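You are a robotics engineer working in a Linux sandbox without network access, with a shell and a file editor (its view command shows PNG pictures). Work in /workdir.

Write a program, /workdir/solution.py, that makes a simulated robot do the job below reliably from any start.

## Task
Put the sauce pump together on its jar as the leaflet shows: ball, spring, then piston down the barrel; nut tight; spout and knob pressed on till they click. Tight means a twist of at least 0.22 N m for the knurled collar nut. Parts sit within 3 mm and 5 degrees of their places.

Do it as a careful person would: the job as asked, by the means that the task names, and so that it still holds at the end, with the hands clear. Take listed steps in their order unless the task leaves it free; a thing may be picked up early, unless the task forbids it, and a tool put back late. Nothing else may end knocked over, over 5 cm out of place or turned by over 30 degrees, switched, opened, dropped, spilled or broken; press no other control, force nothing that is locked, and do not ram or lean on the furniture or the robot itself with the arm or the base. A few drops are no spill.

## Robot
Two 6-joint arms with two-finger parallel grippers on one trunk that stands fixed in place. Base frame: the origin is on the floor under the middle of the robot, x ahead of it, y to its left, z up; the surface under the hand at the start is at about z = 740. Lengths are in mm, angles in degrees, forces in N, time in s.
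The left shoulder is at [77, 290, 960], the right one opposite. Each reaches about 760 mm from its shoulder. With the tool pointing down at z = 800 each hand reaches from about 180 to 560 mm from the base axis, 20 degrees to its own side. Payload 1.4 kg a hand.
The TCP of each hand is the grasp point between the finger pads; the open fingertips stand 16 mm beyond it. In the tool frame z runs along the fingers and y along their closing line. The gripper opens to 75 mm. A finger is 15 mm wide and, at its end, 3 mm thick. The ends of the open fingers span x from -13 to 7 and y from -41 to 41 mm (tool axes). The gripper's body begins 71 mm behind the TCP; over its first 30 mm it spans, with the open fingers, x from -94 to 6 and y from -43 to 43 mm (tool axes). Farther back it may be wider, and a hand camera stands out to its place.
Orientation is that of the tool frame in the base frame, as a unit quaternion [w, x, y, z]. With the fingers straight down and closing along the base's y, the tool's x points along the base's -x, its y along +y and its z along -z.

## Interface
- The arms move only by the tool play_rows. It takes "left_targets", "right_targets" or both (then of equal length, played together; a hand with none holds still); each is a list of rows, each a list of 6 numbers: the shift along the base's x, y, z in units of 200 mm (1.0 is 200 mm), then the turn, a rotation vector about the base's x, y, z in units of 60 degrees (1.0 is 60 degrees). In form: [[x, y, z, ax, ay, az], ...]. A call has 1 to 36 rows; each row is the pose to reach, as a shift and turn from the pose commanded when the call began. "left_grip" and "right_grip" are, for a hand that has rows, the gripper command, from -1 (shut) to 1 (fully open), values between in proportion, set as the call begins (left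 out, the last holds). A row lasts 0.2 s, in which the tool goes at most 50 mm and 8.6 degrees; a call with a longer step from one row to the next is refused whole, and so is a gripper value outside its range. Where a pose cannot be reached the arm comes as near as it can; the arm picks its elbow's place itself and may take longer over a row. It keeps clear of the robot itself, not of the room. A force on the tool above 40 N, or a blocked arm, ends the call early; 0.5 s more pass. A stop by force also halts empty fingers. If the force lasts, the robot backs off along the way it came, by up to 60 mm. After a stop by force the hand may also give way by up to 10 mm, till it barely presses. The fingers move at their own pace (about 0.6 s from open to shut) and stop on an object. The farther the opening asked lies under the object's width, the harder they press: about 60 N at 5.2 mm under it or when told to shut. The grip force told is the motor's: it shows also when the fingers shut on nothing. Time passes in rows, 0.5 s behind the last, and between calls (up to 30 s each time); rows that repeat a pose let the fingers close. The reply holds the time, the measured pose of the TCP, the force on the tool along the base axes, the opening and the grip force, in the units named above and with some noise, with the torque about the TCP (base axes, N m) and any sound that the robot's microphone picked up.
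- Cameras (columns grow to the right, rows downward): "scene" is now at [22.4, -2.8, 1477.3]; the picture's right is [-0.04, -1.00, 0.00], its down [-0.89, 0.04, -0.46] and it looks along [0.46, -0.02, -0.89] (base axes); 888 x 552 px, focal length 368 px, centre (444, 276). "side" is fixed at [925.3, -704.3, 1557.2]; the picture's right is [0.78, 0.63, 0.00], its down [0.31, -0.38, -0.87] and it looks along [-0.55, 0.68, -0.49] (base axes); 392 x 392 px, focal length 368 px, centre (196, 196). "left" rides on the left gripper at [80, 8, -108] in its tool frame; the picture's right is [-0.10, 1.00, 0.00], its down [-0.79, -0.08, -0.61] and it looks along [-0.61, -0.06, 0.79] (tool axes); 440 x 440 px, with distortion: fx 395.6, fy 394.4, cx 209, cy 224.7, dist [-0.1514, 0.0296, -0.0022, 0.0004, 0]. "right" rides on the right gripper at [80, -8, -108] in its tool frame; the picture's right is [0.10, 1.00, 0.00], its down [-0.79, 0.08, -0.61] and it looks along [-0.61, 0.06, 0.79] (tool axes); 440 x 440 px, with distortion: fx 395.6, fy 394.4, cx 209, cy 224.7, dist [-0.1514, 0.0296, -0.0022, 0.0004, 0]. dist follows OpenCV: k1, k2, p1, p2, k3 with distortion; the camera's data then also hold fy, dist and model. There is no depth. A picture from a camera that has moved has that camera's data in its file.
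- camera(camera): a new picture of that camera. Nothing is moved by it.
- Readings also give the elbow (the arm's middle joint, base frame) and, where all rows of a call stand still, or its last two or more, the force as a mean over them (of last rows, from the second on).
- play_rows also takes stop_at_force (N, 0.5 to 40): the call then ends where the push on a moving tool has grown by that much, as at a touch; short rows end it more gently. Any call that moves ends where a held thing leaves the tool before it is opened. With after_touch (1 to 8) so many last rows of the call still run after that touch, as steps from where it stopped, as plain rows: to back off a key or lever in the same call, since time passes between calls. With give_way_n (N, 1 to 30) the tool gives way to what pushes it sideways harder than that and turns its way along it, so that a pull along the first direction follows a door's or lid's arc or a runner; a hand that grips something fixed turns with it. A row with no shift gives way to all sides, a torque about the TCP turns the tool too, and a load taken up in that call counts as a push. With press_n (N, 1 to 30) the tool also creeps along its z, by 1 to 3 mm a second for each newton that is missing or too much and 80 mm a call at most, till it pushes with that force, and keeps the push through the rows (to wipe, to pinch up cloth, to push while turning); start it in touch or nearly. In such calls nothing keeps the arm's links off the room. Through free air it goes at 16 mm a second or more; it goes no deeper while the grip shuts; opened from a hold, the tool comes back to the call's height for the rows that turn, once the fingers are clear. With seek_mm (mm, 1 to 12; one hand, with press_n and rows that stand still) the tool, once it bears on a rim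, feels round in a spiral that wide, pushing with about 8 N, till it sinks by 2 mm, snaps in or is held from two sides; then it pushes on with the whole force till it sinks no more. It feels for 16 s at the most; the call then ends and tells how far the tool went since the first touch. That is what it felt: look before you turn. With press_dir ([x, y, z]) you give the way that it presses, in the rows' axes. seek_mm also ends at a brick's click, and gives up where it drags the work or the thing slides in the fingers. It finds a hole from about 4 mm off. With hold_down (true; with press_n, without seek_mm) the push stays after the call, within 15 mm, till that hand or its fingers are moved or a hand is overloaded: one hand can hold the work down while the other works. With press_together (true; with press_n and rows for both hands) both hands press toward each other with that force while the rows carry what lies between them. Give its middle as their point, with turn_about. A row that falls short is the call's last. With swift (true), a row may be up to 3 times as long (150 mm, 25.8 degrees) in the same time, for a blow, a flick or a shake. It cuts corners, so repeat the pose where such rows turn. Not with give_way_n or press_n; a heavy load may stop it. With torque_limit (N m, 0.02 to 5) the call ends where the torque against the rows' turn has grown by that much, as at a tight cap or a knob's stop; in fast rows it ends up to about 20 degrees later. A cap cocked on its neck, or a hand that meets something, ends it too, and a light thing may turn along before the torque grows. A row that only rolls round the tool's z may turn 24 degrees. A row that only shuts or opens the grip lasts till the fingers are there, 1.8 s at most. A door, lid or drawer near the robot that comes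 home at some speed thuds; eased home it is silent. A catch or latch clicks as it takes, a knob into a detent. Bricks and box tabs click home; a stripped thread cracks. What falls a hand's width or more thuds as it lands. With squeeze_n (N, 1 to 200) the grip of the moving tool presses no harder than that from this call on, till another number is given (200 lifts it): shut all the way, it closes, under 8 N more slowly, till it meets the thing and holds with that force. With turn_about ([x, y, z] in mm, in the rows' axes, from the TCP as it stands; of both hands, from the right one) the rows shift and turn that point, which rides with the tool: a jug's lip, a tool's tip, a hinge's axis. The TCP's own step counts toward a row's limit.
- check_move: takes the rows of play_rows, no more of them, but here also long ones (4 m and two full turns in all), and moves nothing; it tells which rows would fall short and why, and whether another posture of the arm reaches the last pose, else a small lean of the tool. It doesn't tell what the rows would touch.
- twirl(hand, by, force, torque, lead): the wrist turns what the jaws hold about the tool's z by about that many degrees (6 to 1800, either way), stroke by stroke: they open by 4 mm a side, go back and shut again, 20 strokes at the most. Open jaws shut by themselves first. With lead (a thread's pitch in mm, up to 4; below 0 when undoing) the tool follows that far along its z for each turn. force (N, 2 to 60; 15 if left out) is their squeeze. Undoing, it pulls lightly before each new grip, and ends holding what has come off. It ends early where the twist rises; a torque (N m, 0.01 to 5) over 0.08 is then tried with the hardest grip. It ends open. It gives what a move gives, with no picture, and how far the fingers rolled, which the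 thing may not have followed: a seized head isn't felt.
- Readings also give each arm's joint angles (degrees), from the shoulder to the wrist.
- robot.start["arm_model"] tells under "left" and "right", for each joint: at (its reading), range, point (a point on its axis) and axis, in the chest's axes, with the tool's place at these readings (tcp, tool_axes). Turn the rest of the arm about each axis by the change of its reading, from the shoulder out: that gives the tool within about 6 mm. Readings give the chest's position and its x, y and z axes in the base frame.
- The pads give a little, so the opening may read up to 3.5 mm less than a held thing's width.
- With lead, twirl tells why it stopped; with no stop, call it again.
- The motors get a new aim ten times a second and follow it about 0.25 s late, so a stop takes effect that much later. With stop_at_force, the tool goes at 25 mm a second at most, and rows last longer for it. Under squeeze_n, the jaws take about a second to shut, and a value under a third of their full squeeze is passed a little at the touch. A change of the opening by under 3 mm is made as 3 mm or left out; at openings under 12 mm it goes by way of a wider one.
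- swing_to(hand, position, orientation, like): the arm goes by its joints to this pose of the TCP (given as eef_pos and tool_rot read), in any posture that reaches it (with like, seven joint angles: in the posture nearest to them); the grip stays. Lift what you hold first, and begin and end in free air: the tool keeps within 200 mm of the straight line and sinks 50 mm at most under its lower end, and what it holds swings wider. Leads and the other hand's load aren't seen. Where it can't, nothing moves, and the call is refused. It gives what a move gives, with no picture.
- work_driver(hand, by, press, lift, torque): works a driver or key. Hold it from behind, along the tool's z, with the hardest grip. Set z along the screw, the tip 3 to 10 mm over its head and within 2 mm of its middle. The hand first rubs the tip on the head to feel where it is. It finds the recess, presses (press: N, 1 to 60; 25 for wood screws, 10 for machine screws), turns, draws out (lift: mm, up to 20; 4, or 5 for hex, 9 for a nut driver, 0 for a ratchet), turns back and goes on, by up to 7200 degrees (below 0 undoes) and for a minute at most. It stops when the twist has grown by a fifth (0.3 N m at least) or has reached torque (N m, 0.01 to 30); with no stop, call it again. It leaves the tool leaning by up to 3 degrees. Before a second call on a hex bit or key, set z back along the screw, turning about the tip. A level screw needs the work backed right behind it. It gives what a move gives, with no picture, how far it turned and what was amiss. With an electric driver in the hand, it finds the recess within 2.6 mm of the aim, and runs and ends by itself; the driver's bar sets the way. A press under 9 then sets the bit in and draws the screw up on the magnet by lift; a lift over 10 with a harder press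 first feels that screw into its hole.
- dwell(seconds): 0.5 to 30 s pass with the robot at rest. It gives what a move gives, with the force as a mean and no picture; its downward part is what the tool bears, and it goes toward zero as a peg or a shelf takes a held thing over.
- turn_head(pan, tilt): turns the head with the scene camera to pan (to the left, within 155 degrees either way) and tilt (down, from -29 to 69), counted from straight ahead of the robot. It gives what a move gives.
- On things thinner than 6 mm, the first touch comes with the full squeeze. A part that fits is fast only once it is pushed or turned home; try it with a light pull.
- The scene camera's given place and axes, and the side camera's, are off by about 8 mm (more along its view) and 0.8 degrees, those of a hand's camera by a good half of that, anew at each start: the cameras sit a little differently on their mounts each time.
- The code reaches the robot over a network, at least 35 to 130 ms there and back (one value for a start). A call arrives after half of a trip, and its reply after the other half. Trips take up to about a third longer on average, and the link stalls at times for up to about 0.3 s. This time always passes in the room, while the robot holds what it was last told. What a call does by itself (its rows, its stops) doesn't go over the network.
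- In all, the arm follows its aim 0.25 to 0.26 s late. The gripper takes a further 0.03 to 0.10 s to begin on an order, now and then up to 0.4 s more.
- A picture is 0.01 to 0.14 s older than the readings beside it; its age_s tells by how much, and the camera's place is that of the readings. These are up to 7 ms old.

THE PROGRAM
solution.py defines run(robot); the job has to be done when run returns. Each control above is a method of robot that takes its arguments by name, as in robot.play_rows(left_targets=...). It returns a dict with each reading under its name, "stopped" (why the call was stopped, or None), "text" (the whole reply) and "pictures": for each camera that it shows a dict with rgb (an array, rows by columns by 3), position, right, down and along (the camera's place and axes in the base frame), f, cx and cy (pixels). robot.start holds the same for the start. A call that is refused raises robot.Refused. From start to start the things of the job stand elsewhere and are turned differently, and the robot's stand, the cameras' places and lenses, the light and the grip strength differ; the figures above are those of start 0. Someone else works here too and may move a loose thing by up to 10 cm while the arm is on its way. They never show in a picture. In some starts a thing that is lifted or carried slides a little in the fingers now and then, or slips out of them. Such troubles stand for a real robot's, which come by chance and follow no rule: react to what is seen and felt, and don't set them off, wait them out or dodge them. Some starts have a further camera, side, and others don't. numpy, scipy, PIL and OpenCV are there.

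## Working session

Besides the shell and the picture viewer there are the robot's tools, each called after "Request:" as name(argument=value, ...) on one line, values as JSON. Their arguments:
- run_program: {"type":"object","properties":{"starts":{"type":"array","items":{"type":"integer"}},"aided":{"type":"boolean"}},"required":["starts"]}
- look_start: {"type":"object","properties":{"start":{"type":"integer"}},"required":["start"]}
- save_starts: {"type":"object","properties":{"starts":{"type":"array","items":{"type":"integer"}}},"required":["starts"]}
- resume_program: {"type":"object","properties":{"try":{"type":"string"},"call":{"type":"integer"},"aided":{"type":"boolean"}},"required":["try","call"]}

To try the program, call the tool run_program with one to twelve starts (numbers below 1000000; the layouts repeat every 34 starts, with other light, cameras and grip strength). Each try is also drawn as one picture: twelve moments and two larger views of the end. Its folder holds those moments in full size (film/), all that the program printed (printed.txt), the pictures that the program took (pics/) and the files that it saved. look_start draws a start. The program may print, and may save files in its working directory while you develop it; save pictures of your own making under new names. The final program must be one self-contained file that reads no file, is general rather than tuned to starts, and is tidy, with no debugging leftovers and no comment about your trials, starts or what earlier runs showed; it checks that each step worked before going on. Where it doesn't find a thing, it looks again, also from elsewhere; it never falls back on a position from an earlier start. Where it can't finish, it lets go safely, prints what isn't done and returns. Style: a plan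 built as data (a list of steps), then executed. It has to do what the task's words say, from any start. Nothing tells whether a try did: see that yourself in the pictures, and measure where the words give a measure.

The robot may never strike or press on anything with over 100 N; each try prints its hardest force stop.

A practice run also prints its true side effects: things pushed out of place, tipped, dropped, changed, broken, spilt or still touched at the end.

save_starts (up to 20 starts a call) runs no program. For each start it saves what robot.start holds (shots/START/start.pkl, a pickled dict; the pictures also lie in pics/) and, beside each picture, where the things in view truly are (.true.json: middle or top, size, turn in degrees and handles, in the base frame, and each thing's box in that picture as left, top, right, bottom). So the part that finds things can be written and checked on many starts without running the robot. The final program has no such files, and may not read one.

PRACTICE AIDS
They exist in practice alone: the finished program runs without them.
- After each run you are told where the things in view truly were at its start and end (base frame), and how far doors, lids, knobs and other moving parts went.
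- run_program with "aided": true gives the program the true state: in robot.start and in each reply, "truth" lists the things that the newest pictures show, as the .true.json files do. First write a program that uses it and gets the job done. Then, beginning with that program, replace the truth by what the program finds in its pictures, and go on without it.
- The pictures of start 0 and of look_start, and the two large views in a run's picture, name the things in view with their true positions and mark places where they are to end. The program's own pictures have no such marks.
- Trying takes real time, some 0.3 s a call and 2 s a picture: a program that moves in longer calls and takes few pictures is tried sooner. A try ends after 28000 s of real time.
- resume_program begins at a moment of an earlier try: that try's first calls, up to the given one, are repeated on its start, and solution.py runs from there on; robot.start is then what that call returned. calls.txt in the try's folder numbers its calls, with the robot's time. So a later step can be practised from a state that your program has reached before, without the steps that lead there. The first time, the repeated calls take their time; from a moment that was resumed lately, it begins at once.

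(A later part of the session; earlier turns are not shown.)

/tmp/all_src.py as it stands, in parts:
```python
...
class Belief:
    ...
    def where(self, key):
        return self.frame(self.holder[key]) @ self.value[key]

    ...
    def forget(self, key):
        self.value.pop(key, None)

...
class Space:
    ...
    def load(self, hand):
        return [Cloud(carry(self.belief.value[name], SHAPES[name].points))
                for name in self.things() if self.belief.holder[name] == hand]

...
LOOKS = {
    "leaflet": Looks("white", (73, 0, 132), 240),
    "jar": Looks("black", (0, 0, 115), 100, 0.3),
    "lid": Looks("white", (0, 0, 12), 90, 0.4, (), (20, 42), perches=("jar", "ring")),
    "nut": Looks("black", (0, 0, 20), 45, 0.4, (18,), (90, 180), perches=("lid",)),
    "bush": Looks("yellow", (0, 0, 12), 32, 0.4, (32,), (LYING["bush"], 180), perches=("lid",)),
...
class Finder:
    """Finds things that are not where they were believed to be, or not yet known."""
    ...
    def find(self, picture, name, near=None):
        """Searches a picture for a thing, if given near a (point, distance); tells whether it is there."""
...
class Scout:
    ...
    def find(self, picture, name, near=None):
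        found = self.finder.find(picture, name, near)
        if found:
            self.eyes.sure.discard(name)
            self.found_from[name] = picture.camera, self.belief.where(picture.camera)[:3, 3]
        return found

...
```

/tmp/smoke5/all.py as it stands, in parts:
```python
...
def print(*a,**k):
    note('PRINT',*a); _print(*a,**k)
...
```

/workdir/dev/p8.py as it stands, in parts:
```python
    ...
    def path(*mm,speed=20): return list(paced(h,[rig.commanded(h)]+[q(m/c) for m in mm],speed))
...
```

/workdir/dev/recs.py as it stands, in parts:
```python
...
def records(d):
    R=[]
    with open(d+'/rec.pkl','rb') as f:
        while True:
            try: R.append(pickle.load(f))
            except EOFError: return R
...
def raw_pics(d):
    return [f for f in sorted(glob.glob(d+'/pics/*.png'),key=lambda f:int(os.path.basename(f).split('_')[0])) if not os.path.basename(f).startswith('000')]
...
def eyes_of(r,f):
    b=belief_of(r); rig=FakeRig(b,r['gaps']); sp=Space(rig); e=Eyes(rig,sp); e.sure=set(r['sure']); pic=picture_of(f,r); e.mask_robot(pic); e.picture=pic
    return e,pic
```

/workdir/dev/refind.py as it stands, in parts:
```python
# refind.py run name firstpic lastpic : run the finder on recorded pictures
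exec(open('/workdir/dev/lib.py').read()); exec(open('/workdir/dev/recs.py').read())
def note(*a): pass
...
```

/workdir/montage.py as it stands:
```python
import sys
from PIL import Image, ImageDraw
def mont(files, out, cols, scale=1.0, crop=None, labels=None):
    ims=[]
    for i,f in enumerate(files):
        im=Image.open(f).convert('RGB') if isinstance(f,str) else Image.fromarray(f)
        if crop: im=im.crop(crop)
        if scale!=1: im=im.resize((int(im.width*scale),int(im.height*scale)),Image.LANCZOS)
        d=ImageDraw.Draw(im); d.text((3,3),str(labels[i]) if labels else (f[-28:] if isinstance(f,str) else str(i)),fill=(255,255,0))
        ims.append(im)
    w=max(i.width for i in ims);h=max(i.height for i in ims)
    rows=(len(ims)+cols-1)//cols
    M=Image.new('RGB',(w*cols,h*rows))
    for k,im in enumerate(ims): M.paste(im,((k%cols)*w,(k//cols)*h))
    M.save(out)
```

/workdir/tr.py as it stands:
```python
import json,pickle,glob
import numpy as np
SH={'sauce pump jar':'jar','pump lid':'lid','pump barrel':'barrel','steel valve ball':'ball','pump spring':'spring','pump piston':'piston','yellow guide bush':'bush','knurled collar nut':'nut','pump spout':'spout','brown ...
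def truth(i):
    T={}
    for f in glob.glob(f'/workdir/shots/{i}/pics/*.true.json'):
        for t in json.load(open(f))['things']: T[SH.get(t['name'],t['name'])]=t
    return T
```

```bash
cd /workdir && cat src/i_grasp.py
```

```text
# ---------------------------------------------------------------- grasps

@dataclass(frozen=True)
class Hold:
    """Where the pads may bear on a part (heights in its frame), and how hard."""
    width: float
    low: float
    high: float
    squeeze: float
    cost: float = 0.0
    inset: float = 0.0  # how much farther than usual from the pads' edges it has to sit

    @property
    def middle(self):
        return (self.low + self.high) / 2 * UP


HOLDS = {
    "lid": [Hold(42.6, 14, 32, 60)],
    "barrel": [Hold(42, 100, 110, 45), Hold(32, 55, 85, 40, 2.0)],
    "ball": [Hold(15, 7.5, 7.5, 10)],
    "spring": [Hold(23, 42, 64, 18)],
    "piston": [Hold(12, 60, 84, 45)],
    "bush": [Hold(21, 12, 23, 40), Hold(41, 6.5, 11.2, 30, 1.0)],
    "nut": [Hold(55.8, 6, 31, 40)],
    "spout": [Hold(25.7, 6, 26, 60), Hold(9.6, 27.8, 36, 60, 0.8)],
    "knob": [Hold(35.8, 1, 14.5, 60)],
}
# Parts that have tipped over are taken from the side.
SIDE_HOLDS = {
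    "barrel": [Hold(42, 100, 110, 60), Hold(32, 72, 96, 50), Hold(32, 40, 64, 40), Hold(32, 8, 32, 50, 0.5)],
    "spring": [Hold(23, 40, 64, 18), Hold(23, 0, 24, 18)],
    "piston": [Hold(12, 58, 82, 50), Hold(12, 30, 54, 50), Hold(23.6, 1.5, 14, 50, 0.3)],
    "nut": [Hold(55.8, 2, 29, 40)],
    "knob": [Hold(35.8, 1, 14.5, 60)],
    "bush": [Hold(21, 12, 23, 40), Hold(41, 6.5, 11.2, 30, 0.5)],
}
TURNING_HOLD = Hold(55.8, 6, 31, 20, inset=3.5)
LEANS = (0, 10, 20, 28, 35, 42, 52, 64, 76, 88, -15, -30, -45, -58, -72, -88)
SIDE_LEANS = (40, 46, 52, 58, 66, 76, 88, 102, 110, 117, 123, 129, 135, 140, 145)
SIDE_SPINS = np.array([0.0, 5, -5, 10, -10, 15, -15, 21, -21, 28, -28, 45, -45, 70, -70])
SWINGS = (0, 18, -18, 35, -35)
FINGERTIP = np.array([(5.2, 0, 16), (-9, 0, 16)])
# The edges of a finger's pad in the tool frame: x * a + z * b stays under c.
PAD_EDGES = np.array([(0, 1, 16), (1, 0, 5.2), (-0.79, 0.61, 16.9), (0, -1, 14)])
SPINS = np.arange(0.0, 360, 12)
LONGEST_STROKE = 150.0
STOP_COST = 2.5
APPROACH = np.array([0.0, 12, 26, 40])
DROPS = np.array([0.0, 1.5, 3, 5, 8, 12])
SHOVE = np.arange(0.0, 81, 5)  # the way along which a cornered part may be slid
SHOVE_HEIGHT = 4.5             # of the fingertips


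@dataclass(frozen=True)
class Grasp:
    hold: Hold
    T: np.ndarray  # the tool's pose in the part's frame
    cost: float
    spare: float = 22.0  # how much wider than the part the fingers open
    swing: float = 0.0   # how far the closing fingers swing a lying part round
    hand: str = None

    @property
    def opening(self):
        return min(self.hold.width + self.spare + 0.45 * abs(self.swing), OPEN)

    @property
    def ready(self):
        """The tool's pose in the part's frame before the fingers close."""
        R = rot(self.swing * np.cross(self.T[:3, 1], UP))
        return pose(R, self.hold.middle - R @ self.hold.middle) @ self.T


@dataclass(frozen=True)
class Seat:
    """Where a part is to be put, in the frame of its holder."""
    holder: str
    T: np.ndarray
    mouth: float = 0.0        # how far above its seat the part first meets it
    spins: tuple = None       # the turns about its axis that will do; None for any
    least_drop: float = 0.0   # how far above its seat the fingers have to let go
    guide: str = None         # the thing whose tip it meets first, if that is not its holder
    facing: str = None        # the thing whose x axis it has to point along


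def bearing(hold, T):
    """Heights along a hold, and how well each lies on the pads of tools at T (part's frame)."""
    heights = np.linspace(hold.low, hold.high, 25)
    on_pad = carry(inverse(T), np.outer(heights, UP))
    inside = np.min(PAD_EDGES[:, 2] - on_pad[..., ::2] @ PAD_EDGES[:, :2].T, -1)
    return heights, ramp(inside - hold.inset, 0.5, 4.5)


def rated(name, hold, T, cost, least=3.5):
    """The grasp with the cost of a short bearing added, as a list that is empty if it will not do."""
    length = max(hold.high - hold.low, 8)
    firmness = bearing(hold, T)[1].mean() * length
    own = cloud_clearance(gripper_clouds(hold.width + 4), T[None], [(SHAPES[name], pose(), 0.0)])
    if firmness < least or own[0] < 1.4:
        return []
    return [Grasp(hold, T, hold.cost + cost + 11 / min(firmness, 14) - 11 / min(length, 14))]


@functools.lru_cache(None)
def grasps(name, *holds):
    """For each lean of the tool some grasps, from shallow to firm, cheapest first."""
    found = []
    spots = np.array(list(itertools.product(np.arange(-12, 6.0), [0], np.arange(-2, 24.0))))
    for hold, lean in itertools.product(holds or HOLDS[name], LEANS):
        R = about(1, -float(lean)) @ DOWN
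        T = pose(R, hold.middle - spots @ R.T)
        firmness = bearing(hold, T)[1].mean(1) * max(hold.high - hold.low, 8)
        order = np.argsort(-carry(T, FINGERTIP)[..., 2].min(1) - 0.3 * firmness)
        for i in {order[np.argmax(firmness[order] >= level)] for level in (3.5, 5, 7, 10, 14)}:
            found += rated(name, hold, T[i], (lean / 35) ** 2 + 0.5 * (lean < 0))
    return sorted(found, key=lambda grasp: grasp.cost)


@functools.lru_cache(None)
def side_grasps(name):
    """For each hold and lean, grasps whose fingertips pass the part's axis by little, cheapest first."""
    families = []
    for hold, lean, flip in itertools.product(SIDE_HOLDS[name], SIDE_LEANS, (0.0, 180.0)):
        R, family = about(1, float(lean)) @ about(2, flip) @ DOWN, []
        swing_cost = 0.08 if hold.high - hold.low > 20 else 0.25  # a short piece may wedge instead
        depths, swings = ((5.2, 7.0, 9.5, 13.0), [0]) if name in SQUAT else ((4.0, 5.2, 6.5, 8.5), SWINGS)
        for depth in depths:
            T = pose(R, [-depth - np.min(FINGERTIP @ R[0]), 0, 0])
            heights, weights = bearing(Hold(0, -40, 40, 0), T)
            T = shifted(T, hold.middle - heights @ weights / weights.sum() * UP)
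            family += [replace(grasp, cost=grasp.cost + abs(swing) * swing_cost, spare=15, swing=swing)
                       for grasp in rated(name, hold, T, 1 + ((lean - 90) / 60) ** 2, 1.6) for swing in swings]
        if family:
            families.append(sorted(family, key=lambda grasp: grasp.cost))
    return sorted(families, key=lambda family: family[0].cost)


def tipped(name, T):
    return name in LYING and tilt_of(T) > 42


def spun(T, spins, G):
    return T @ pose(about(2, np.asarray(spins, float))) @ G


class Planner:
    """Chooses the hand and the grasp with which a part can be both taken and put."""

    def __init__(self, space):
        self.space, self.belief = space, space.belief
        self.memo = {}
        self.tried = []  # (part, hand, tool pose) of each attempt to take or put something
        self.taken_from = None  # the pose in which the held part was picked up

    def seat_pose(self, seat):
        T = self.belief.frame(seat.holder) @ seat.T
        if seat.facing:
            T = T @ pose(about(2, heading(self.belief.where(seat.facing)[:3, 0] @ T[:3, :3])))
        return T

    def reach_cost(self, hand, tools, heights):
        """Grows as the joints near their ends and as the wrist twists."""
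        motors, rooms = zip(*[self.belief.motors_for(hand, raised(tools, h)) for h in heights])
        lowest = carry(tools, np.vstack(gripper_pieces(20)))[..., 2].min(1) + min(heights)
        room = np.where(lowest > TABLE_Z - 3, np.min(rooms, 0), 0)
        twist = np.abs(motors[0][:, 4:]) @ [1 / 120, 1 / 300]
        return np.where(room > 2, np.maximum(14 - room, 0) ** 2 / 70 + twist, np.inf)

    def repeat_cost(self, name, hand, tools):
        """Makes another attempt go another way."""
        steps = [difference(tools, T) for part, by, T in self.tried if (part, by) == (name, hand)]
        return sum(2.0 * (norm(step[:, :3]) < 20) * (norm(step[:, 3:]) < 14) for step in steps)

    def clearances(self, hand, tools, heights, gap, obstacles):
        """The least distance of an arm from things, its tool being at these heights over each pose."""
        clouds = gripper_clouds(gap)
        best = cloud_clearance(clouds[:2] + clouds[7:], raised(tools, heights[0]), obstacles)
        for h in heights:
            some = best > 0
            if some.any():
                motors = self.belief.motors_for(hand, raised(tools[some], h))[0]
                best[some] = np.minimum(best[some], self.space.clearance(hand, motors, clouds, obstacles))
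        return best

    def pick_costs(self, name, T, hand, grasp, spins):
        """What it costs to take the part at T with the grasp turned about its axis."""
        tools, others = spun(T, spins, grasp.ready), self.space.obstacles(without=(name,))
        cost, own = self.reach_cost(hand, tools, APPROACH[[0, -1]]), [(SHAPES[name], T, 0.0)]
        some = np.flatnonzero(cost < np.inf)
        closing = gripper_clouds(grasp.hold.width + 4)
        for things, least in [(others[1:], 0.0)] + [(own, 1.3)] * bool(SHAPES[name].turns):
            if len(some):  # the closing fingers may meet nothing but the hold
                cost[some[cloud_clearance(closing, tools[some], things) < least]] = np.inf
                some = np.flatnonzero(cost < np.inf)
        if len(some):
            gaps = self.clearances(hand, tools[some], APPROACH, grasp.opening, others + own)
            least = 0.2 if self.space.cramped else 1.2
            cost[some] += np.where(gaps > least, np.maximum(5 - gaps, 0) ** 2 / 12, np.inf)
            some = np.flatnonzero(cost < np.inf)
        if len(some) and grasp.swing:
            swung = tools[some] @ inverse(grasp.T)
            cost[some[cloud_clearance([Cloud(SHAPES[name].points)], swung, others[1:]) < -1]] = np.inf
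        cameras = (raised(tools, APPROACH[-1]) @ self.belief.value[hand])[:, :3, 3]
        sight = np.linspace(cameras, place_of(T, SHAPES[name].middle), 30)[:20]
        cost += 3 * ramp(TRUNK.distance(sight).min(0), 12, -4)  # the trunk should not hide the part
        return grasp.cost + cost + self.repeat_cost(name, hand, tools)

    def side_pick(self, name, T, hand, family):
        """The best of a family of grasps for a tipped part, turned about its axis, or None."""
        best, upside_down = None, tilt_of(T) > 155
        spins = SPINS if upside_down else SIDE_SPINS + heading(T[2, :3])
        for grasp in family:
            if (best is None or grasp.cost + 0.3 < best.cost) and not (upside_down and grasp.swing):
                cost = self.pick_costs(name, T, hand, grasp, spins)
                if cost.min() < (best.cost if best else np.inf):
                    best = replace(grasp, T=spun(pose(), spins[cost.argmin()], grasp.T), cost=cost.min(), hand=hand)
        return best

    def put_costs(self, name, hand, hold, tools, seat):
        """Costs, and the heights above the seat at which the fingers have to let go."""
        cramped, roll = self.space.cramped, np.abs(tools[:, 2, 1])
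        cost = self.reach_cost(hand, tools, (seat.least_drop, seat.mouth + 14))
        cost += np.where(roll < (0.7 if cramped else 0.42), 8 * roll ** 2, np.inf)  # no finger under the part
        obstacles = self.space.obstacles(without=(name,))
        drops = np.full(len(tools), np.inf)
        for drop in seat.least_drop + DROPS[DROPS <= (12 if seat.holder else 8 if cramped else 3)]:
            some = np.flatnonzero((cost < np.inf) & (drops == np.inf))
            for spare in (0, 12):
                if len(some):
                    some = some[self.clearances(hand, tools[some], [drop], hold.width + spare, obstacles) > 1]
            drops[some] = drop
        return cost + (drops - seat.least_drop) / 3 + self.repeat_cost(name, hand, tools), drops

    def best_put(self, name, grasp, seat):
        """(cost, turn about the seat's axis, height at which to let go) for a grasp."""
        spins = SPINS if seat.spins is None else np.array(seat.spins, float)
        tools = spun(self.seat_pose(seat), spins, grasp.T)
        cost, drops = self.put_costs(name, grasp.hand, grasp.hold, tools, seat)
        return cost.min(), spins[cost.argmin()], np.nan_to_num(drops[cost.argmin()], posinf=seat.least_drop + 2)

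    def remembered(self, key, work):
        if key not in self.memo:
            self.memo[key] = work()
        return self.memo[key]

    def from_above(self, name, T, grasp, hand, seat, limit):
        """The grasp turned about an upright part in the way that suits both ends best, or None."""
        spins = SPINS + (heading(T[2, :3]) if tilt_of(T) > 8 else 0.0)
        cost = self.remembered((id(grasp), hand, T.tobytes()),
                               lambda: self.pick_costs(name, T, hand, grasp, spins))
        spins, cost = spins[cost < limit], cost[cost < limit]
        if len(spins) == 0:
            return None
        if seat.spins is None:
            cost = cost + self.remembered((id(grasp), hand, seat.holder, seat.T.tobytes()),
                                          lambda: self.best_put(name, replace(grasp, hand=hand), seat)[0])
        else:
            tools = [spun(self.seat_pose(seat), spins + spin, grasp.T) for spin in seat.spins]
            cost = cost + np.min([self.put_costs(name, hand, grasp.hold, t, seat)[0] for t in tools], 0)
        return replace(grasp, T=spun(pose(), spins[cost.argmin()], grasp.T), cost=cost.min(), hand=hand)

    def from_the_side(self, name, T, family, hand, seat, limit):
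        """The grasp of a family that suits a tipped part best, with the cost of both ends, or None."""
        grasp = self.remembered((id(family), hand, T.tobytes()), lambda: self.side_pick(name, T, hand, family))
        if grasp is None or grasp.cost >= limit:
            return None
        return replace(grasp, cost=grasp.cost + self.best_put(name, grasp, seat)[0])

    def choose(self, name, T, seat, limit):
        """The best grasp for taking a part from the pose T to a seat, or None."""
        best, lying = None, tipped(name, T)
        take, kinds = (self.from_the_side, side_grasps(name)) if lying else (self.from_above, grasps(name))
        for kind, hand in itertools.product(kinds, BASES):
            if (kind[0] if lying else kind).cost + 0.2 >= limit:
                break
            grasp = take(name, T, kind, hand, seat, limit)
            if grasp and grasp.cost < limit:
                best, limit = grasp, grasp.cost
        return best

    def free_spots(self, name, count):
        """Places on the board with room round them, best those that suit the arms at both ends."""
        grid = itertools.product(np.arange(-120, 121, 20), np.arange(-380, 381, 20), [0])
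        grid = np.array(list(grid))
        spots, to_edge = carry(self.belief.where("board"), grid), np.min([150, 420] - np.abs(grid[:, :2]), 1)
        room = np.min([shape.distance(carry(inverse(X), spots + z * UP))
                       for shape, X, _ in self.space.obstacles(without=(name, "board"))[1:] for z in (10, 60)], 0)
        room = np.min([room, spots[:, 0] - 190, to_edge + 40], 0) - SHAPES[name].radius
        ends = [self.belief.where(thing)[:3, 3] for thing in (name, "jar")]
        bases = [min(BASES.values(), key=lambda base: norm(base - end)) for end in ends]
        cost = sum(np.square((norm((spots - base)[:, :2]) - 370) / 70) for base in bases)
        cost = np.where(room > 12, cost + np.square(np.maximum(75 - room, 0) / 25), np.inf)
        chosen = []
        while len(chosen) < count and cost.min() < np.inf:
            chosen.append(spots[cost.argmin()])
            cost[norm(spots - chosen[-1]) < 70] = np.inf
        return chosen

    def stopovers(self, name, lying):
        """Poses in which a part may be set down on its way: upright, then perhaps lying."""
        spots = self.remembered(name, lambda: self.free_spots(name, 4))
        for spot in spots:
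            for yaw in np.arange(0.0, 360 / SHAPES[name].turns, 60) if SHAPES[name].turns else [0.0]:
                R = about(2, yaw) @ about(1, STANDING.get(name, 0.0))
                yield Seat(None, pose(R, spot - R[2] @ SHAPES[name].lowest(R) * UP),
                           spins=(0,) if SHAPES[name].turns else None)
        for spot, yaw in itertools.product(spots[:3], (180, 225, 135, 270, 90, 315, 45, 0)) if lying else ():
            R = about(2, float(yaw)) @ about(1, LYING[name])
            middle, low = R @ SHAPES[name].middle, R[2] @ SHAPES[name].lowest(R)
            yield Seat(None, pose(R, spot - [middle[0], middle[1], low - 0.3]))

    def best_way(self, name, T, seat, limit, stops):
        """(cost, first grasp, where that puts the part) with at most so many stopovers, or None."""
        direct = self.choose(name, T, seat, min(limit, 16.0))
        best, limit = ((direct.cost, direct, seat), direct.cost) if direct else (None, limit)
        for stop in self.stopovers(name, stops > 1 and tipped(name, T)) if stops else ():
            if limit < STOP_COST + 1.5 + 3.5 * tipped(name, stop.T):
                break
            first = self.choose(name, T, stop, limit - STOP_COST - 0.5)
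            rest = first and self.best_way(name, stop.T, seat, limit - first.cost - STOP_COST,
                                           int(tipped(name, stop.T)))
            if rest:
                best = first.cost + STOP_COST + rest[0], first, stop
                limit = best[0] - 1
        return best

    def next_move(self, name, seat):
        """(grasp, seat) for a part's next move: to its seat if that goes well, else to a stopover."""
        for cramped in (False, True):
            self.space.cramped, self.memo, T = cramped, {}, self.belief.where(name)
            best = self.best_way(name, T, seat, 36.0, 2 * (name != "ball"))
            if name == "spring" and tipped(name, T):
                T = T @ pose(about(0, 180.0), 2 * SHAPES[name].middle)
                other_end = self.best_way(name, T, seat, best[0] if best else 36.0, 2)
                if other_end:
                    best = other_end
                    self.belief.place(name, T, np.zeros((6, 6)), like=name)
            if best:
                return best[1:]
        raise Failed(f"no grasp takes the {name} to its place")

    def next_stop(self, name, grasp, seat, planned):
        """For a part that is held: where it was to go, else a stopover, else where it came from."""
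        self.memo, held = {}, replace(grasp, T=inverse(self.belief.value[name]))
        if planned and self.best_put(name, held, planned)[0] < np.inf:
            return planned
        for cramped in (False, True):
            self.space.cramped = cramped
            options = [(self.best_put(name, held, stop)[0] + 3 * tipped(name, stop.T), stop)
                       for stop in self.stopovers(name, name in LYING)]
            stops = [stop for cost, stop in sorted(options, key=lambda option: option[0]) if cost < np.inf]
            if stops:
                useful = (stop for stop in stops[:8] if seat and self.choose(name, stop.T, seat, 16.0))
                return next(useful, stops[0])
        return Seat(None, self.taken_from, spins=(0,))

    def ways_out(self, name):
        """Level shifts that bring a cornered part into more room or nearer to an arm, best first."""
        T, ways = self.belief.where(name), []
        points, others = carry(T, SHAPES[name].points), self.space.obstacles(without=(name,))[1:]
        if points[:, 2].min() > BOARD_Z - 4:
            others = self.space.obstacles(without=(name, "board"))[1:]
        for direction in about(2, np.arange(0.0, 360, 22.5))[:, :, 0]:
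            shifts = np.outer(SHOVE, direction)
            gaps = {shape: shape.distance(carry(inverse(X), points + shifts[:, None])).min(1)
                    for shape, X, _ in [*others, (TRUNK, pose(), 0.0)]}
            free = np.cumprod(np.all([gap >= np.minimum(gap[0] + SHOVE / 12, 2) for gap in gaps.values()], 0))
            room = np.min([gap for shape, gap in gaps.items() if shape is not SHAPES["board"]], 0)
            places = place_of(T, SHAPES[name].middle) + shifts
            far = np.min([norm((places - base)[:, :2]) for base in BASES.values()], 0)
            worth = (np.minimum(room, 60) - np.maximum(far - 430, 0) / 2 - np.maximum(np.abs(places[:, 1]) - 400, 0)
                     - SHOVE / 20)
            gain = free * (worth - worth[0])
            if gain.max() > 6:
                ways.append((gain.max(), shifts[gain.argmax()]))
        return [shift for _, shift in sorted(ways, key=lambda way: -way[0])]

    def shove(self, name):
        """(hand, tool pose, shift) with which shut fingers slide a cornered part out."""
        T, shape, fingers = self.belief.where(name), SHAPES[name], gripper_clouds(0)[:2]
        others, own = self.space.obstacles(without=(name,)), [(shape, T, 0.0)]
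        azimuth, lean, roll, share = np.array(list(itertools.product(
            np.arange(0.0, 360, 20), (0, 20, 35, 48), (0, 45, -45, 90, -90), (1, 0.2, 1.8)))).T
        R = about(2, azimuth) @ about(1, -lean) @ about(2, roll) @ DOWN
        tips = np.einsum("nij,kj->nki", R, gripper_pieces(0)[0])
        tips = tips[np.arange(len(R)), tips[..., 2].argmin(1)]
        places = carry(T, np.outer(share, shape.middle))
        places[:, 2] = place_of(T, shape.lowest(T[:3, :3]))[2] + SHOVE_HEIGHT
        for shift, hand in itertools.product(self.ways_out(name), BASES):
            tools, near = pose(R, places - tips), np.arange(len(R))
            while len(near):
                tools[near] = shifted(tools[near], -2 * unit(shift))
                near = near[cloud_clearance(fingers, tools[near], own) < 3]
            cost = lean / 25 + 2 * np.abs(share - 1) + self.repeat_cost(name, hand, tools)
            for done in np.linspace(0, 1, 5):
                along, heights = shifted(tools, done * shift), APPROACH if done in (0, 1) else [0.0]
                cost += self.reach_cost(hand, along, heights) / 5
                some = np.flatnonzero(cost < np.inf)
                if len(some):
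                    gaps = self.clearances(hand, along[some], heights, 0, others if done else others + own)
                    cost[some[gaps < 1.5]] = np.inf
            if cost.min() < np.inf:
                return hand, tools[cost.argmin()], shift
        raise Failed(f"the {name} can be neither taken nor slid to where it could be")

    def strokes(self, name, sinks):
        """(grasp, turns about its axis) with the longest way through which a hand can turn a part."""
        T, step = pose(p=self.belief.where(name)[:3, 3]), 6.0
        spins, best = np.arange(0, 360, step), (0, None, None)
        obstacles = self.space.obstacles(without=(name,))
        for grasp, hand in itertools.product(grasps(name, TURNING_HOLD), BASES):
            if LONGEST_STROKE - 25 * grasp.cost <= best[0]:
                break
            tools = spun(T, spins, grasp.T)
            free = self.reach_cost(hand, tools, (-sinks, 0, 20)) < 2.2
            if free.any():
                free[free] = self.clearances(hand, tools[free], (-sinks, 0), OPEN, obstacles) > 1.5
            for run in np.split(np.arange(2 * len(spins)), np.flatnonzero(~np.tile(free, 2))):
                spare = max(0, len(run) - 2 - int(LONGEST_STROKE / step)) // 2
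                run = run[1 + spare:len(run) - spare]
                worth = step * (len(run) - 1) - 25 * grasp.cost
                if len(run) > 5 and (best[1] is None or worth > best[0]):
                    best = worth, replace(grasp, hand=hand), step * run[::-1]
        if best[1] is None:
            raise Failed(f"no hand can turn the {name}")
        return best[1:]
```

```bash
cd /workdir && ls runs | awk -F_ '{print $1}' | sort | uniq -c | tail -22 | tr '\n' ';'; echo; cat dev/recs.py | head -40; head -30 runs/048_start358/log.txt | cut -c1-160
```

```text
      1 027;      1 028;      1 029;      8 030;      2 031;      4 032;      2 033;      1 034;      1 035;      8 036;     12 037;      4 038;      4 039;      8 040;     12 041;     12 042;      1 043;      1 044;      1 045;      1 046;      4 047;     12 048;
# helpers for rec.pkl
import os,json,re
def records(d):
    R=[]
    with open(d+'/rec.pkl','rb') as f:
        while True:
            try: R.append(pickle.load(f))
            except EOFError: return R
def belief_of(r):
    b=Belief.__new__(Belief)
    for k in('keys','value','holder','links','motors'): setattr(b,k,pickle.loads(pickle.dumps(r[k])))
    b.P=r['P'].astype(float); b.P=(b.P+b.P.T)/2+1e-9*np.eye(len(b.P)); return b
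def raw_pics(d):
    return [f for f in sorted(glob.glob(d+'/pics/*.png'),key=lambda f:int(os.path.basename(f).split('_')[0])) if not os.path.basename(f).startswith('000')]
def picture_of(f,r):
    D=json.load(open(f[:-4]+'.json')); D['rgb']=cv2.imread(f)[...,::-1]
    return Picture(r['camera'],D,r['gain'])
class FakeRig:
    def __init__(s,b,gaps): s.belief=b; s.gaps=gaps
    def gap(s,h): return s.gaps[h]
def eyes_of(r,f):
    b=belief_of(r); rig=FakeRig(b,r['gaps']); sp=Space(rig); e=Eyes(rig,sp); e.sure=set(r['sure']); pic=picture_of(f,r); e.mask_robot(pic); e.picture=pic
    return e,pic
[0] RESUME None
[0] #### STEP 0 find the parts t 0.0 real 0
[6] pic 1 scene board 0.90/3 ring 0.92/1 tee 0.83/1 peg 0.88/1
[6] find leaflet 0.92 (array([778.7, 192.2, 741. ]), 0)
[6] pic 1 scene leaflet 0.94/1
[6] find jar 0.81 (array([397.5, -77.9, 750. ]), 0)
[6] pic 1 scene jar 0.90/1
[6] find lid 0.89 (array([470.2, 236.5, 750. ]), 0)
[6] pic 1 scene lid 0.91/0
[6] find nut 0.82 (array([ 364. , -363.9,  750.6]), 1)
[6] pic 1 scene nut 0.84/1
[6] find bush 0.85 (array([ 468.1, -256.2,  750. ]), 0)
[6] pic 1 scene bush 0.86/0
[6] find knob 0.78 (array([ 529.7, -320.6,  750. ]), 0)
[6] pic 1 scene knob 0.89/0
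[6] find piston 0.74 (array([ 663.6, -268.8,  753.8]), 96)
[6] pic 1 scene piston 0.87/0
[6] find barrel 0.77 (array([579.1, 305.6, 750. ]), 0)
[6] pic 1 scene barrel 0.86/1
[6] find spring 0.88 (array([649.3,  84.7, 739.5]), 0)
[6] pic 1 scene spring 0.89/2
[10] pic 2 left jar 0.91/9 board 0.89/1
[13] pic 3 left board 0.87/0 ring 0.89/0 tee 0.77/0
[13] pic 3 left !spring 0.26/4
[19] pic 4 right jar 0.92/2 board 0.87/3
[22] pic 5 right board 0.88/1
[22] pic 5 right spout 0.89/1
[22] sure spout [ 558.7 -401.7  779.2] 0.62
[22] pic 5 right knob 0.88/2
[22] sure knob [ 533.5 -324.1  759.8] 0.0
```

```bash
cd /workdir && cat > dev/perchcheck.py <<'EOF'
# first scene picture of each dev run: barrel with and without the ring as a perch
exec(open('/workdir/dev/lib.py').read()); exec(open('/workdir/dev/recs.py').read())
import dataclasses
def note(*a): pass
for d in sorted(glob.glob('/workdir/runs/04[028]_start*')+glob.glob('/workdir/runs/03[67]_start*')):
    if not os.path.exists(d+'/rec.pkl'): continue
    R=records(d); F=raw_pics(d)
    rs=[(r,f) for r,f in zip(R,F) if r['camera']=='scene' and r['n']==1]
    if not rs: continue
    r,f=rs[-1]
    r2=[x for x in R if x['n']==2][0]
    r=dict(r); 
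    for k in('keys','value','holder','links','P','sure'): r[k]=r2[k]
    e,pic=eyes_of(r,f); b=e.belief
    res=[]
    for per in ((),('ring',)):
        LOOKS['barrel']=dataclasses.replace(LOOKS['barrel'],perches=per)
        if 'barrel' in b.value: b.forget('barrel')
        e.sure.discard('barrel'); out=[]
        def note(*a): out.append(a)
        ok=Finder(e).find(pic,'barrel'); fs=[o for o in out if o[0]=='find'][-1]
        res.append((fs[2],ok and b.where('barrel')[:3,3].round().tolist()))
    print(os.path.basename(d),res,'' if abs(res[0][1][2]-res[1][1][2])<5 else '<<<<',flush=True)
EOF
timeout 550 python3 dev/perchcheck.py 2>&1 | cut -c1-130
```

```text
036_start171 [('0.71', [643.0, 190.0, 761.0]), ('0.78', [436.0, 252.0, 782.0])] <<<<
036_start173 [('0.74', [278.0, 305.0, 750.0]), ('0.74', [278.0, 305.0, 750.0])] 
036_start174 [('0.74', [275.0, 236.0, 750.0]), ('0.74', [275.0, 236.0, 750.0])] 
036_start180 [('0.59', [732.0, 106.0, 771.0]), ('0.58', [737.0, 105.0, 772.0])] 
036_start190 [('0.80', [545.0, -36.0, 750.0]), ('0.80', [545.0, -36.0, 750.0])] 
036_start193 [('0.78', [259.0, 322.0, 750.0]), ('0.76', [259.0, 322.0, 750.0])] 
036_start197 [('0.81', [344.0, 202.0, 750.0]), ('0.81', [344.0, 202.0, 750.0])] 
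036_start209 [('0.65', [487.0, 312.0, 750.0]), ('0.64', [487.0, 312.0, 750.0])] 
Traceback (most recent call last):
  File "/workdir/dev/perchcheck.py", line 23, in <module>
    print(os.path.basename(d),res,'' if abs(res[0][1][2]-res[1][1][2])<5 else '<<<<',flush=True)
                                            ~~~~~~~~~^^^
TypeError: 'bool' object is not subscriptable
```

```bash
cd /workdir && grep -n "barrel" runs/036_start171/log.txt | head -8 | cut -c1-160; python3 - <<'EOF'
import json,glob
f=glob.glob('/workdir/shots/1/**/*scene*.true.json',recursive=True)
print(f)
for t in json.load(open(f[0])) if isinstance(json.load(open(f[0])),list) else json.load(open(f[0])).get('things',[]):
    print(str(t)[:170])
EOF
sed -i "s/'' if abs(res\[0\]\[1\]\[2\]-res\[1\]\[1\]\[2\])<5 else/'' if res[0][1] and res[1][1] and abs(res[0][1][2]-res[1][1][2])<5 else/" dev/perchcheck.py
```

```text
17:[6] find barrel 4 0.68: 0.74/0.93/0.90
18:[6] pic 1 scene barrel 0.73/0
45:[38] find barrel 4 0.39: 0.62/0.88/1.00
47:[41] find barrel 4 0.31: 0.57/0.88/1.00
55:[51] find barrel 4 0.78: 0.85/0.71/1.00
56:[51] pic 14 scene barrel 0.85/0
58:[54] pic 15 left barrel 0.87/1
59:[54] sure barrel [530.2 252.5 804.9] 0.02
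['/workdir/shots/1/pics/000_scene.true.json']
{'name': 'sauce pump jar', 'centre': [494.0, 118.0, 810.0], 'size': [100.0, 130.0, 120.0], 'yaw': -20.0, 'tilt': 0, 'foot_top_z': [750.0, 870.0], 'box': [352, 140, 429, 2
{'name': 'pump lid', 'centre': [382.0, 474.0, 766.0], 'size': [104.0, 134.0, 32.0], 'yaw': 40.0, 'tilt': 0, 'foot_top_z': [750.0, 782.0], 'box': [198, 208, 273, 272]}
{'name': 'pump barrel', 'centre': [531.0, 254.0, 805.0], 'size': [42.0, 42.0, 110.0], 'yaw': -53.0, 'tilt': 0, 'foot_top_z': [750.0, 860.0], 'box': [318, 147, 348, 191]}
{'name': 'steel valve ball', 'centre': [309.0, 260.0, 772.0], 'size': [15.0, 15.0, 15.0], 'yaw': -87.0, 'tilt': 0, 'foot_top_z': [765.0, 780.0], 'box': [321, 263, 329, 27
{'name': 'pump spring', 'centre': [280.0, 64.0, 782.0], 'size': [23.0, 22.0, 64.0], 'yaw': 38.0, 'tilt': 0, 'foot_top_z': [750.0, 814.0], 'box': [410, 267, 423, 288]}
{'name': 'pump piston', 'centre': [371.0, 225.0, 793.0], 'size': [24.0, 24.0, 87.0], 'yaw': -99.0, 'tilt': 0, 'foot_top_z': [750.0, 837.0], 'box': [334, 224, 352, 250]}
{'name': 'yellow guide bush', 'centre': [278.0, -59.0, 762.0], 'size': [41.0, 41.0, 24.0], 'yaw': 31.0, 'tilt': 0, 'foot_top_z': [750.0, 774.0], 'box': [465, 274, 484, 29
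{'name': 'knurled collar nut', 'centre': [291.0, -289.0, 765.0], 'size': [56.0, 56.0, 31.0], 'yaw': 108.0, 'tilt': 0, 'foot_top_z': [750.0, 781.0], 'box': [568, 261, 600,
{'name': 'pump spout', 'centre': [462.0, -218.0, 779.0], 'size': [26.0, 110.0, 40.0], 'yaw': -67.0, 'tilt': 0, 'foot_top_z': [758.0, 799.0], 'box': [527, 184, 547, 211]}
{'name': 'brown pump knob', 'centre': [510.0, -284.0, 760.0], 'size': [36.0, 36.0, 20.0], 'yaw': -28.0, 'tilt': 0, 'foot_top_z': [750.0, 770.0]}
{'name': 'green pump board', 'centre': [397.0, 104.0, 759.0], 'size': [840.0, 300.0, 38.0], 'yaw': -87.0, 'tilt': 0, 'foot_top_z': [740.0, 778.0], 'box': [203, 177, 597, 
```

```bash
cd /workdir && sed -i "s#runs/04\[028\]_start\*')+glob.glob('/workdir/runs/03\[67\]_start\*'#runs/04[028]_start*')+glob.glob('/workdir/runs/037_start*'#" dev/perchcheck.py && timeout 550 python3 dev/perchcheck.py 2>&1 | cut -c1-130 | awk '/<<<</{print; k++} END{print NR" runs, "k" differ"}'
```

```text
040_start238 [('0.47', False), ('0.56', [447.0, 303.0, 782.0])] <<<<
040_start239 [('0.58', [640.0, 201.0, 762.0]), ('0.77', [451.0, 272.0, 787.0])] <<<<
040_start240 [('0.71', [214.0, 301.0, 750.0]), ('0.73', [266.0, 353.0, 755.0])] <<<<
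040_start248 [('0.16', False), ('0.16', False)] <<<<
040_start253 [('0.76', [227.0, 226.0, 750.0]), ('0.76', [411.0, 291.0, 787.0])] <<<<
042_start306 [('0.44', False), ('0.56', [422.0, 112.0, 798.0])] <<<<
042_start318 [('0.49', False), ('0.49', False)] <<<<
042_start320 [('0.21', False), ('0.49', False)] <<<<
042_start330 [('0.17', False), ('0.17', False)] <<<<
048_start341 [('0.70', [652.0, 178.0, 768.0]), ('0.73', [448.0, 244.0, 786.0])] <<<<
048_start358 [('0.14', False), ('0.14', False)] <<<<
048_start375 [('0.63', [649.0, 194.0, 767.0]), ('0.78', [454.0, 265.0, 784.0])] <<<<
32 runs, 12 differ
```

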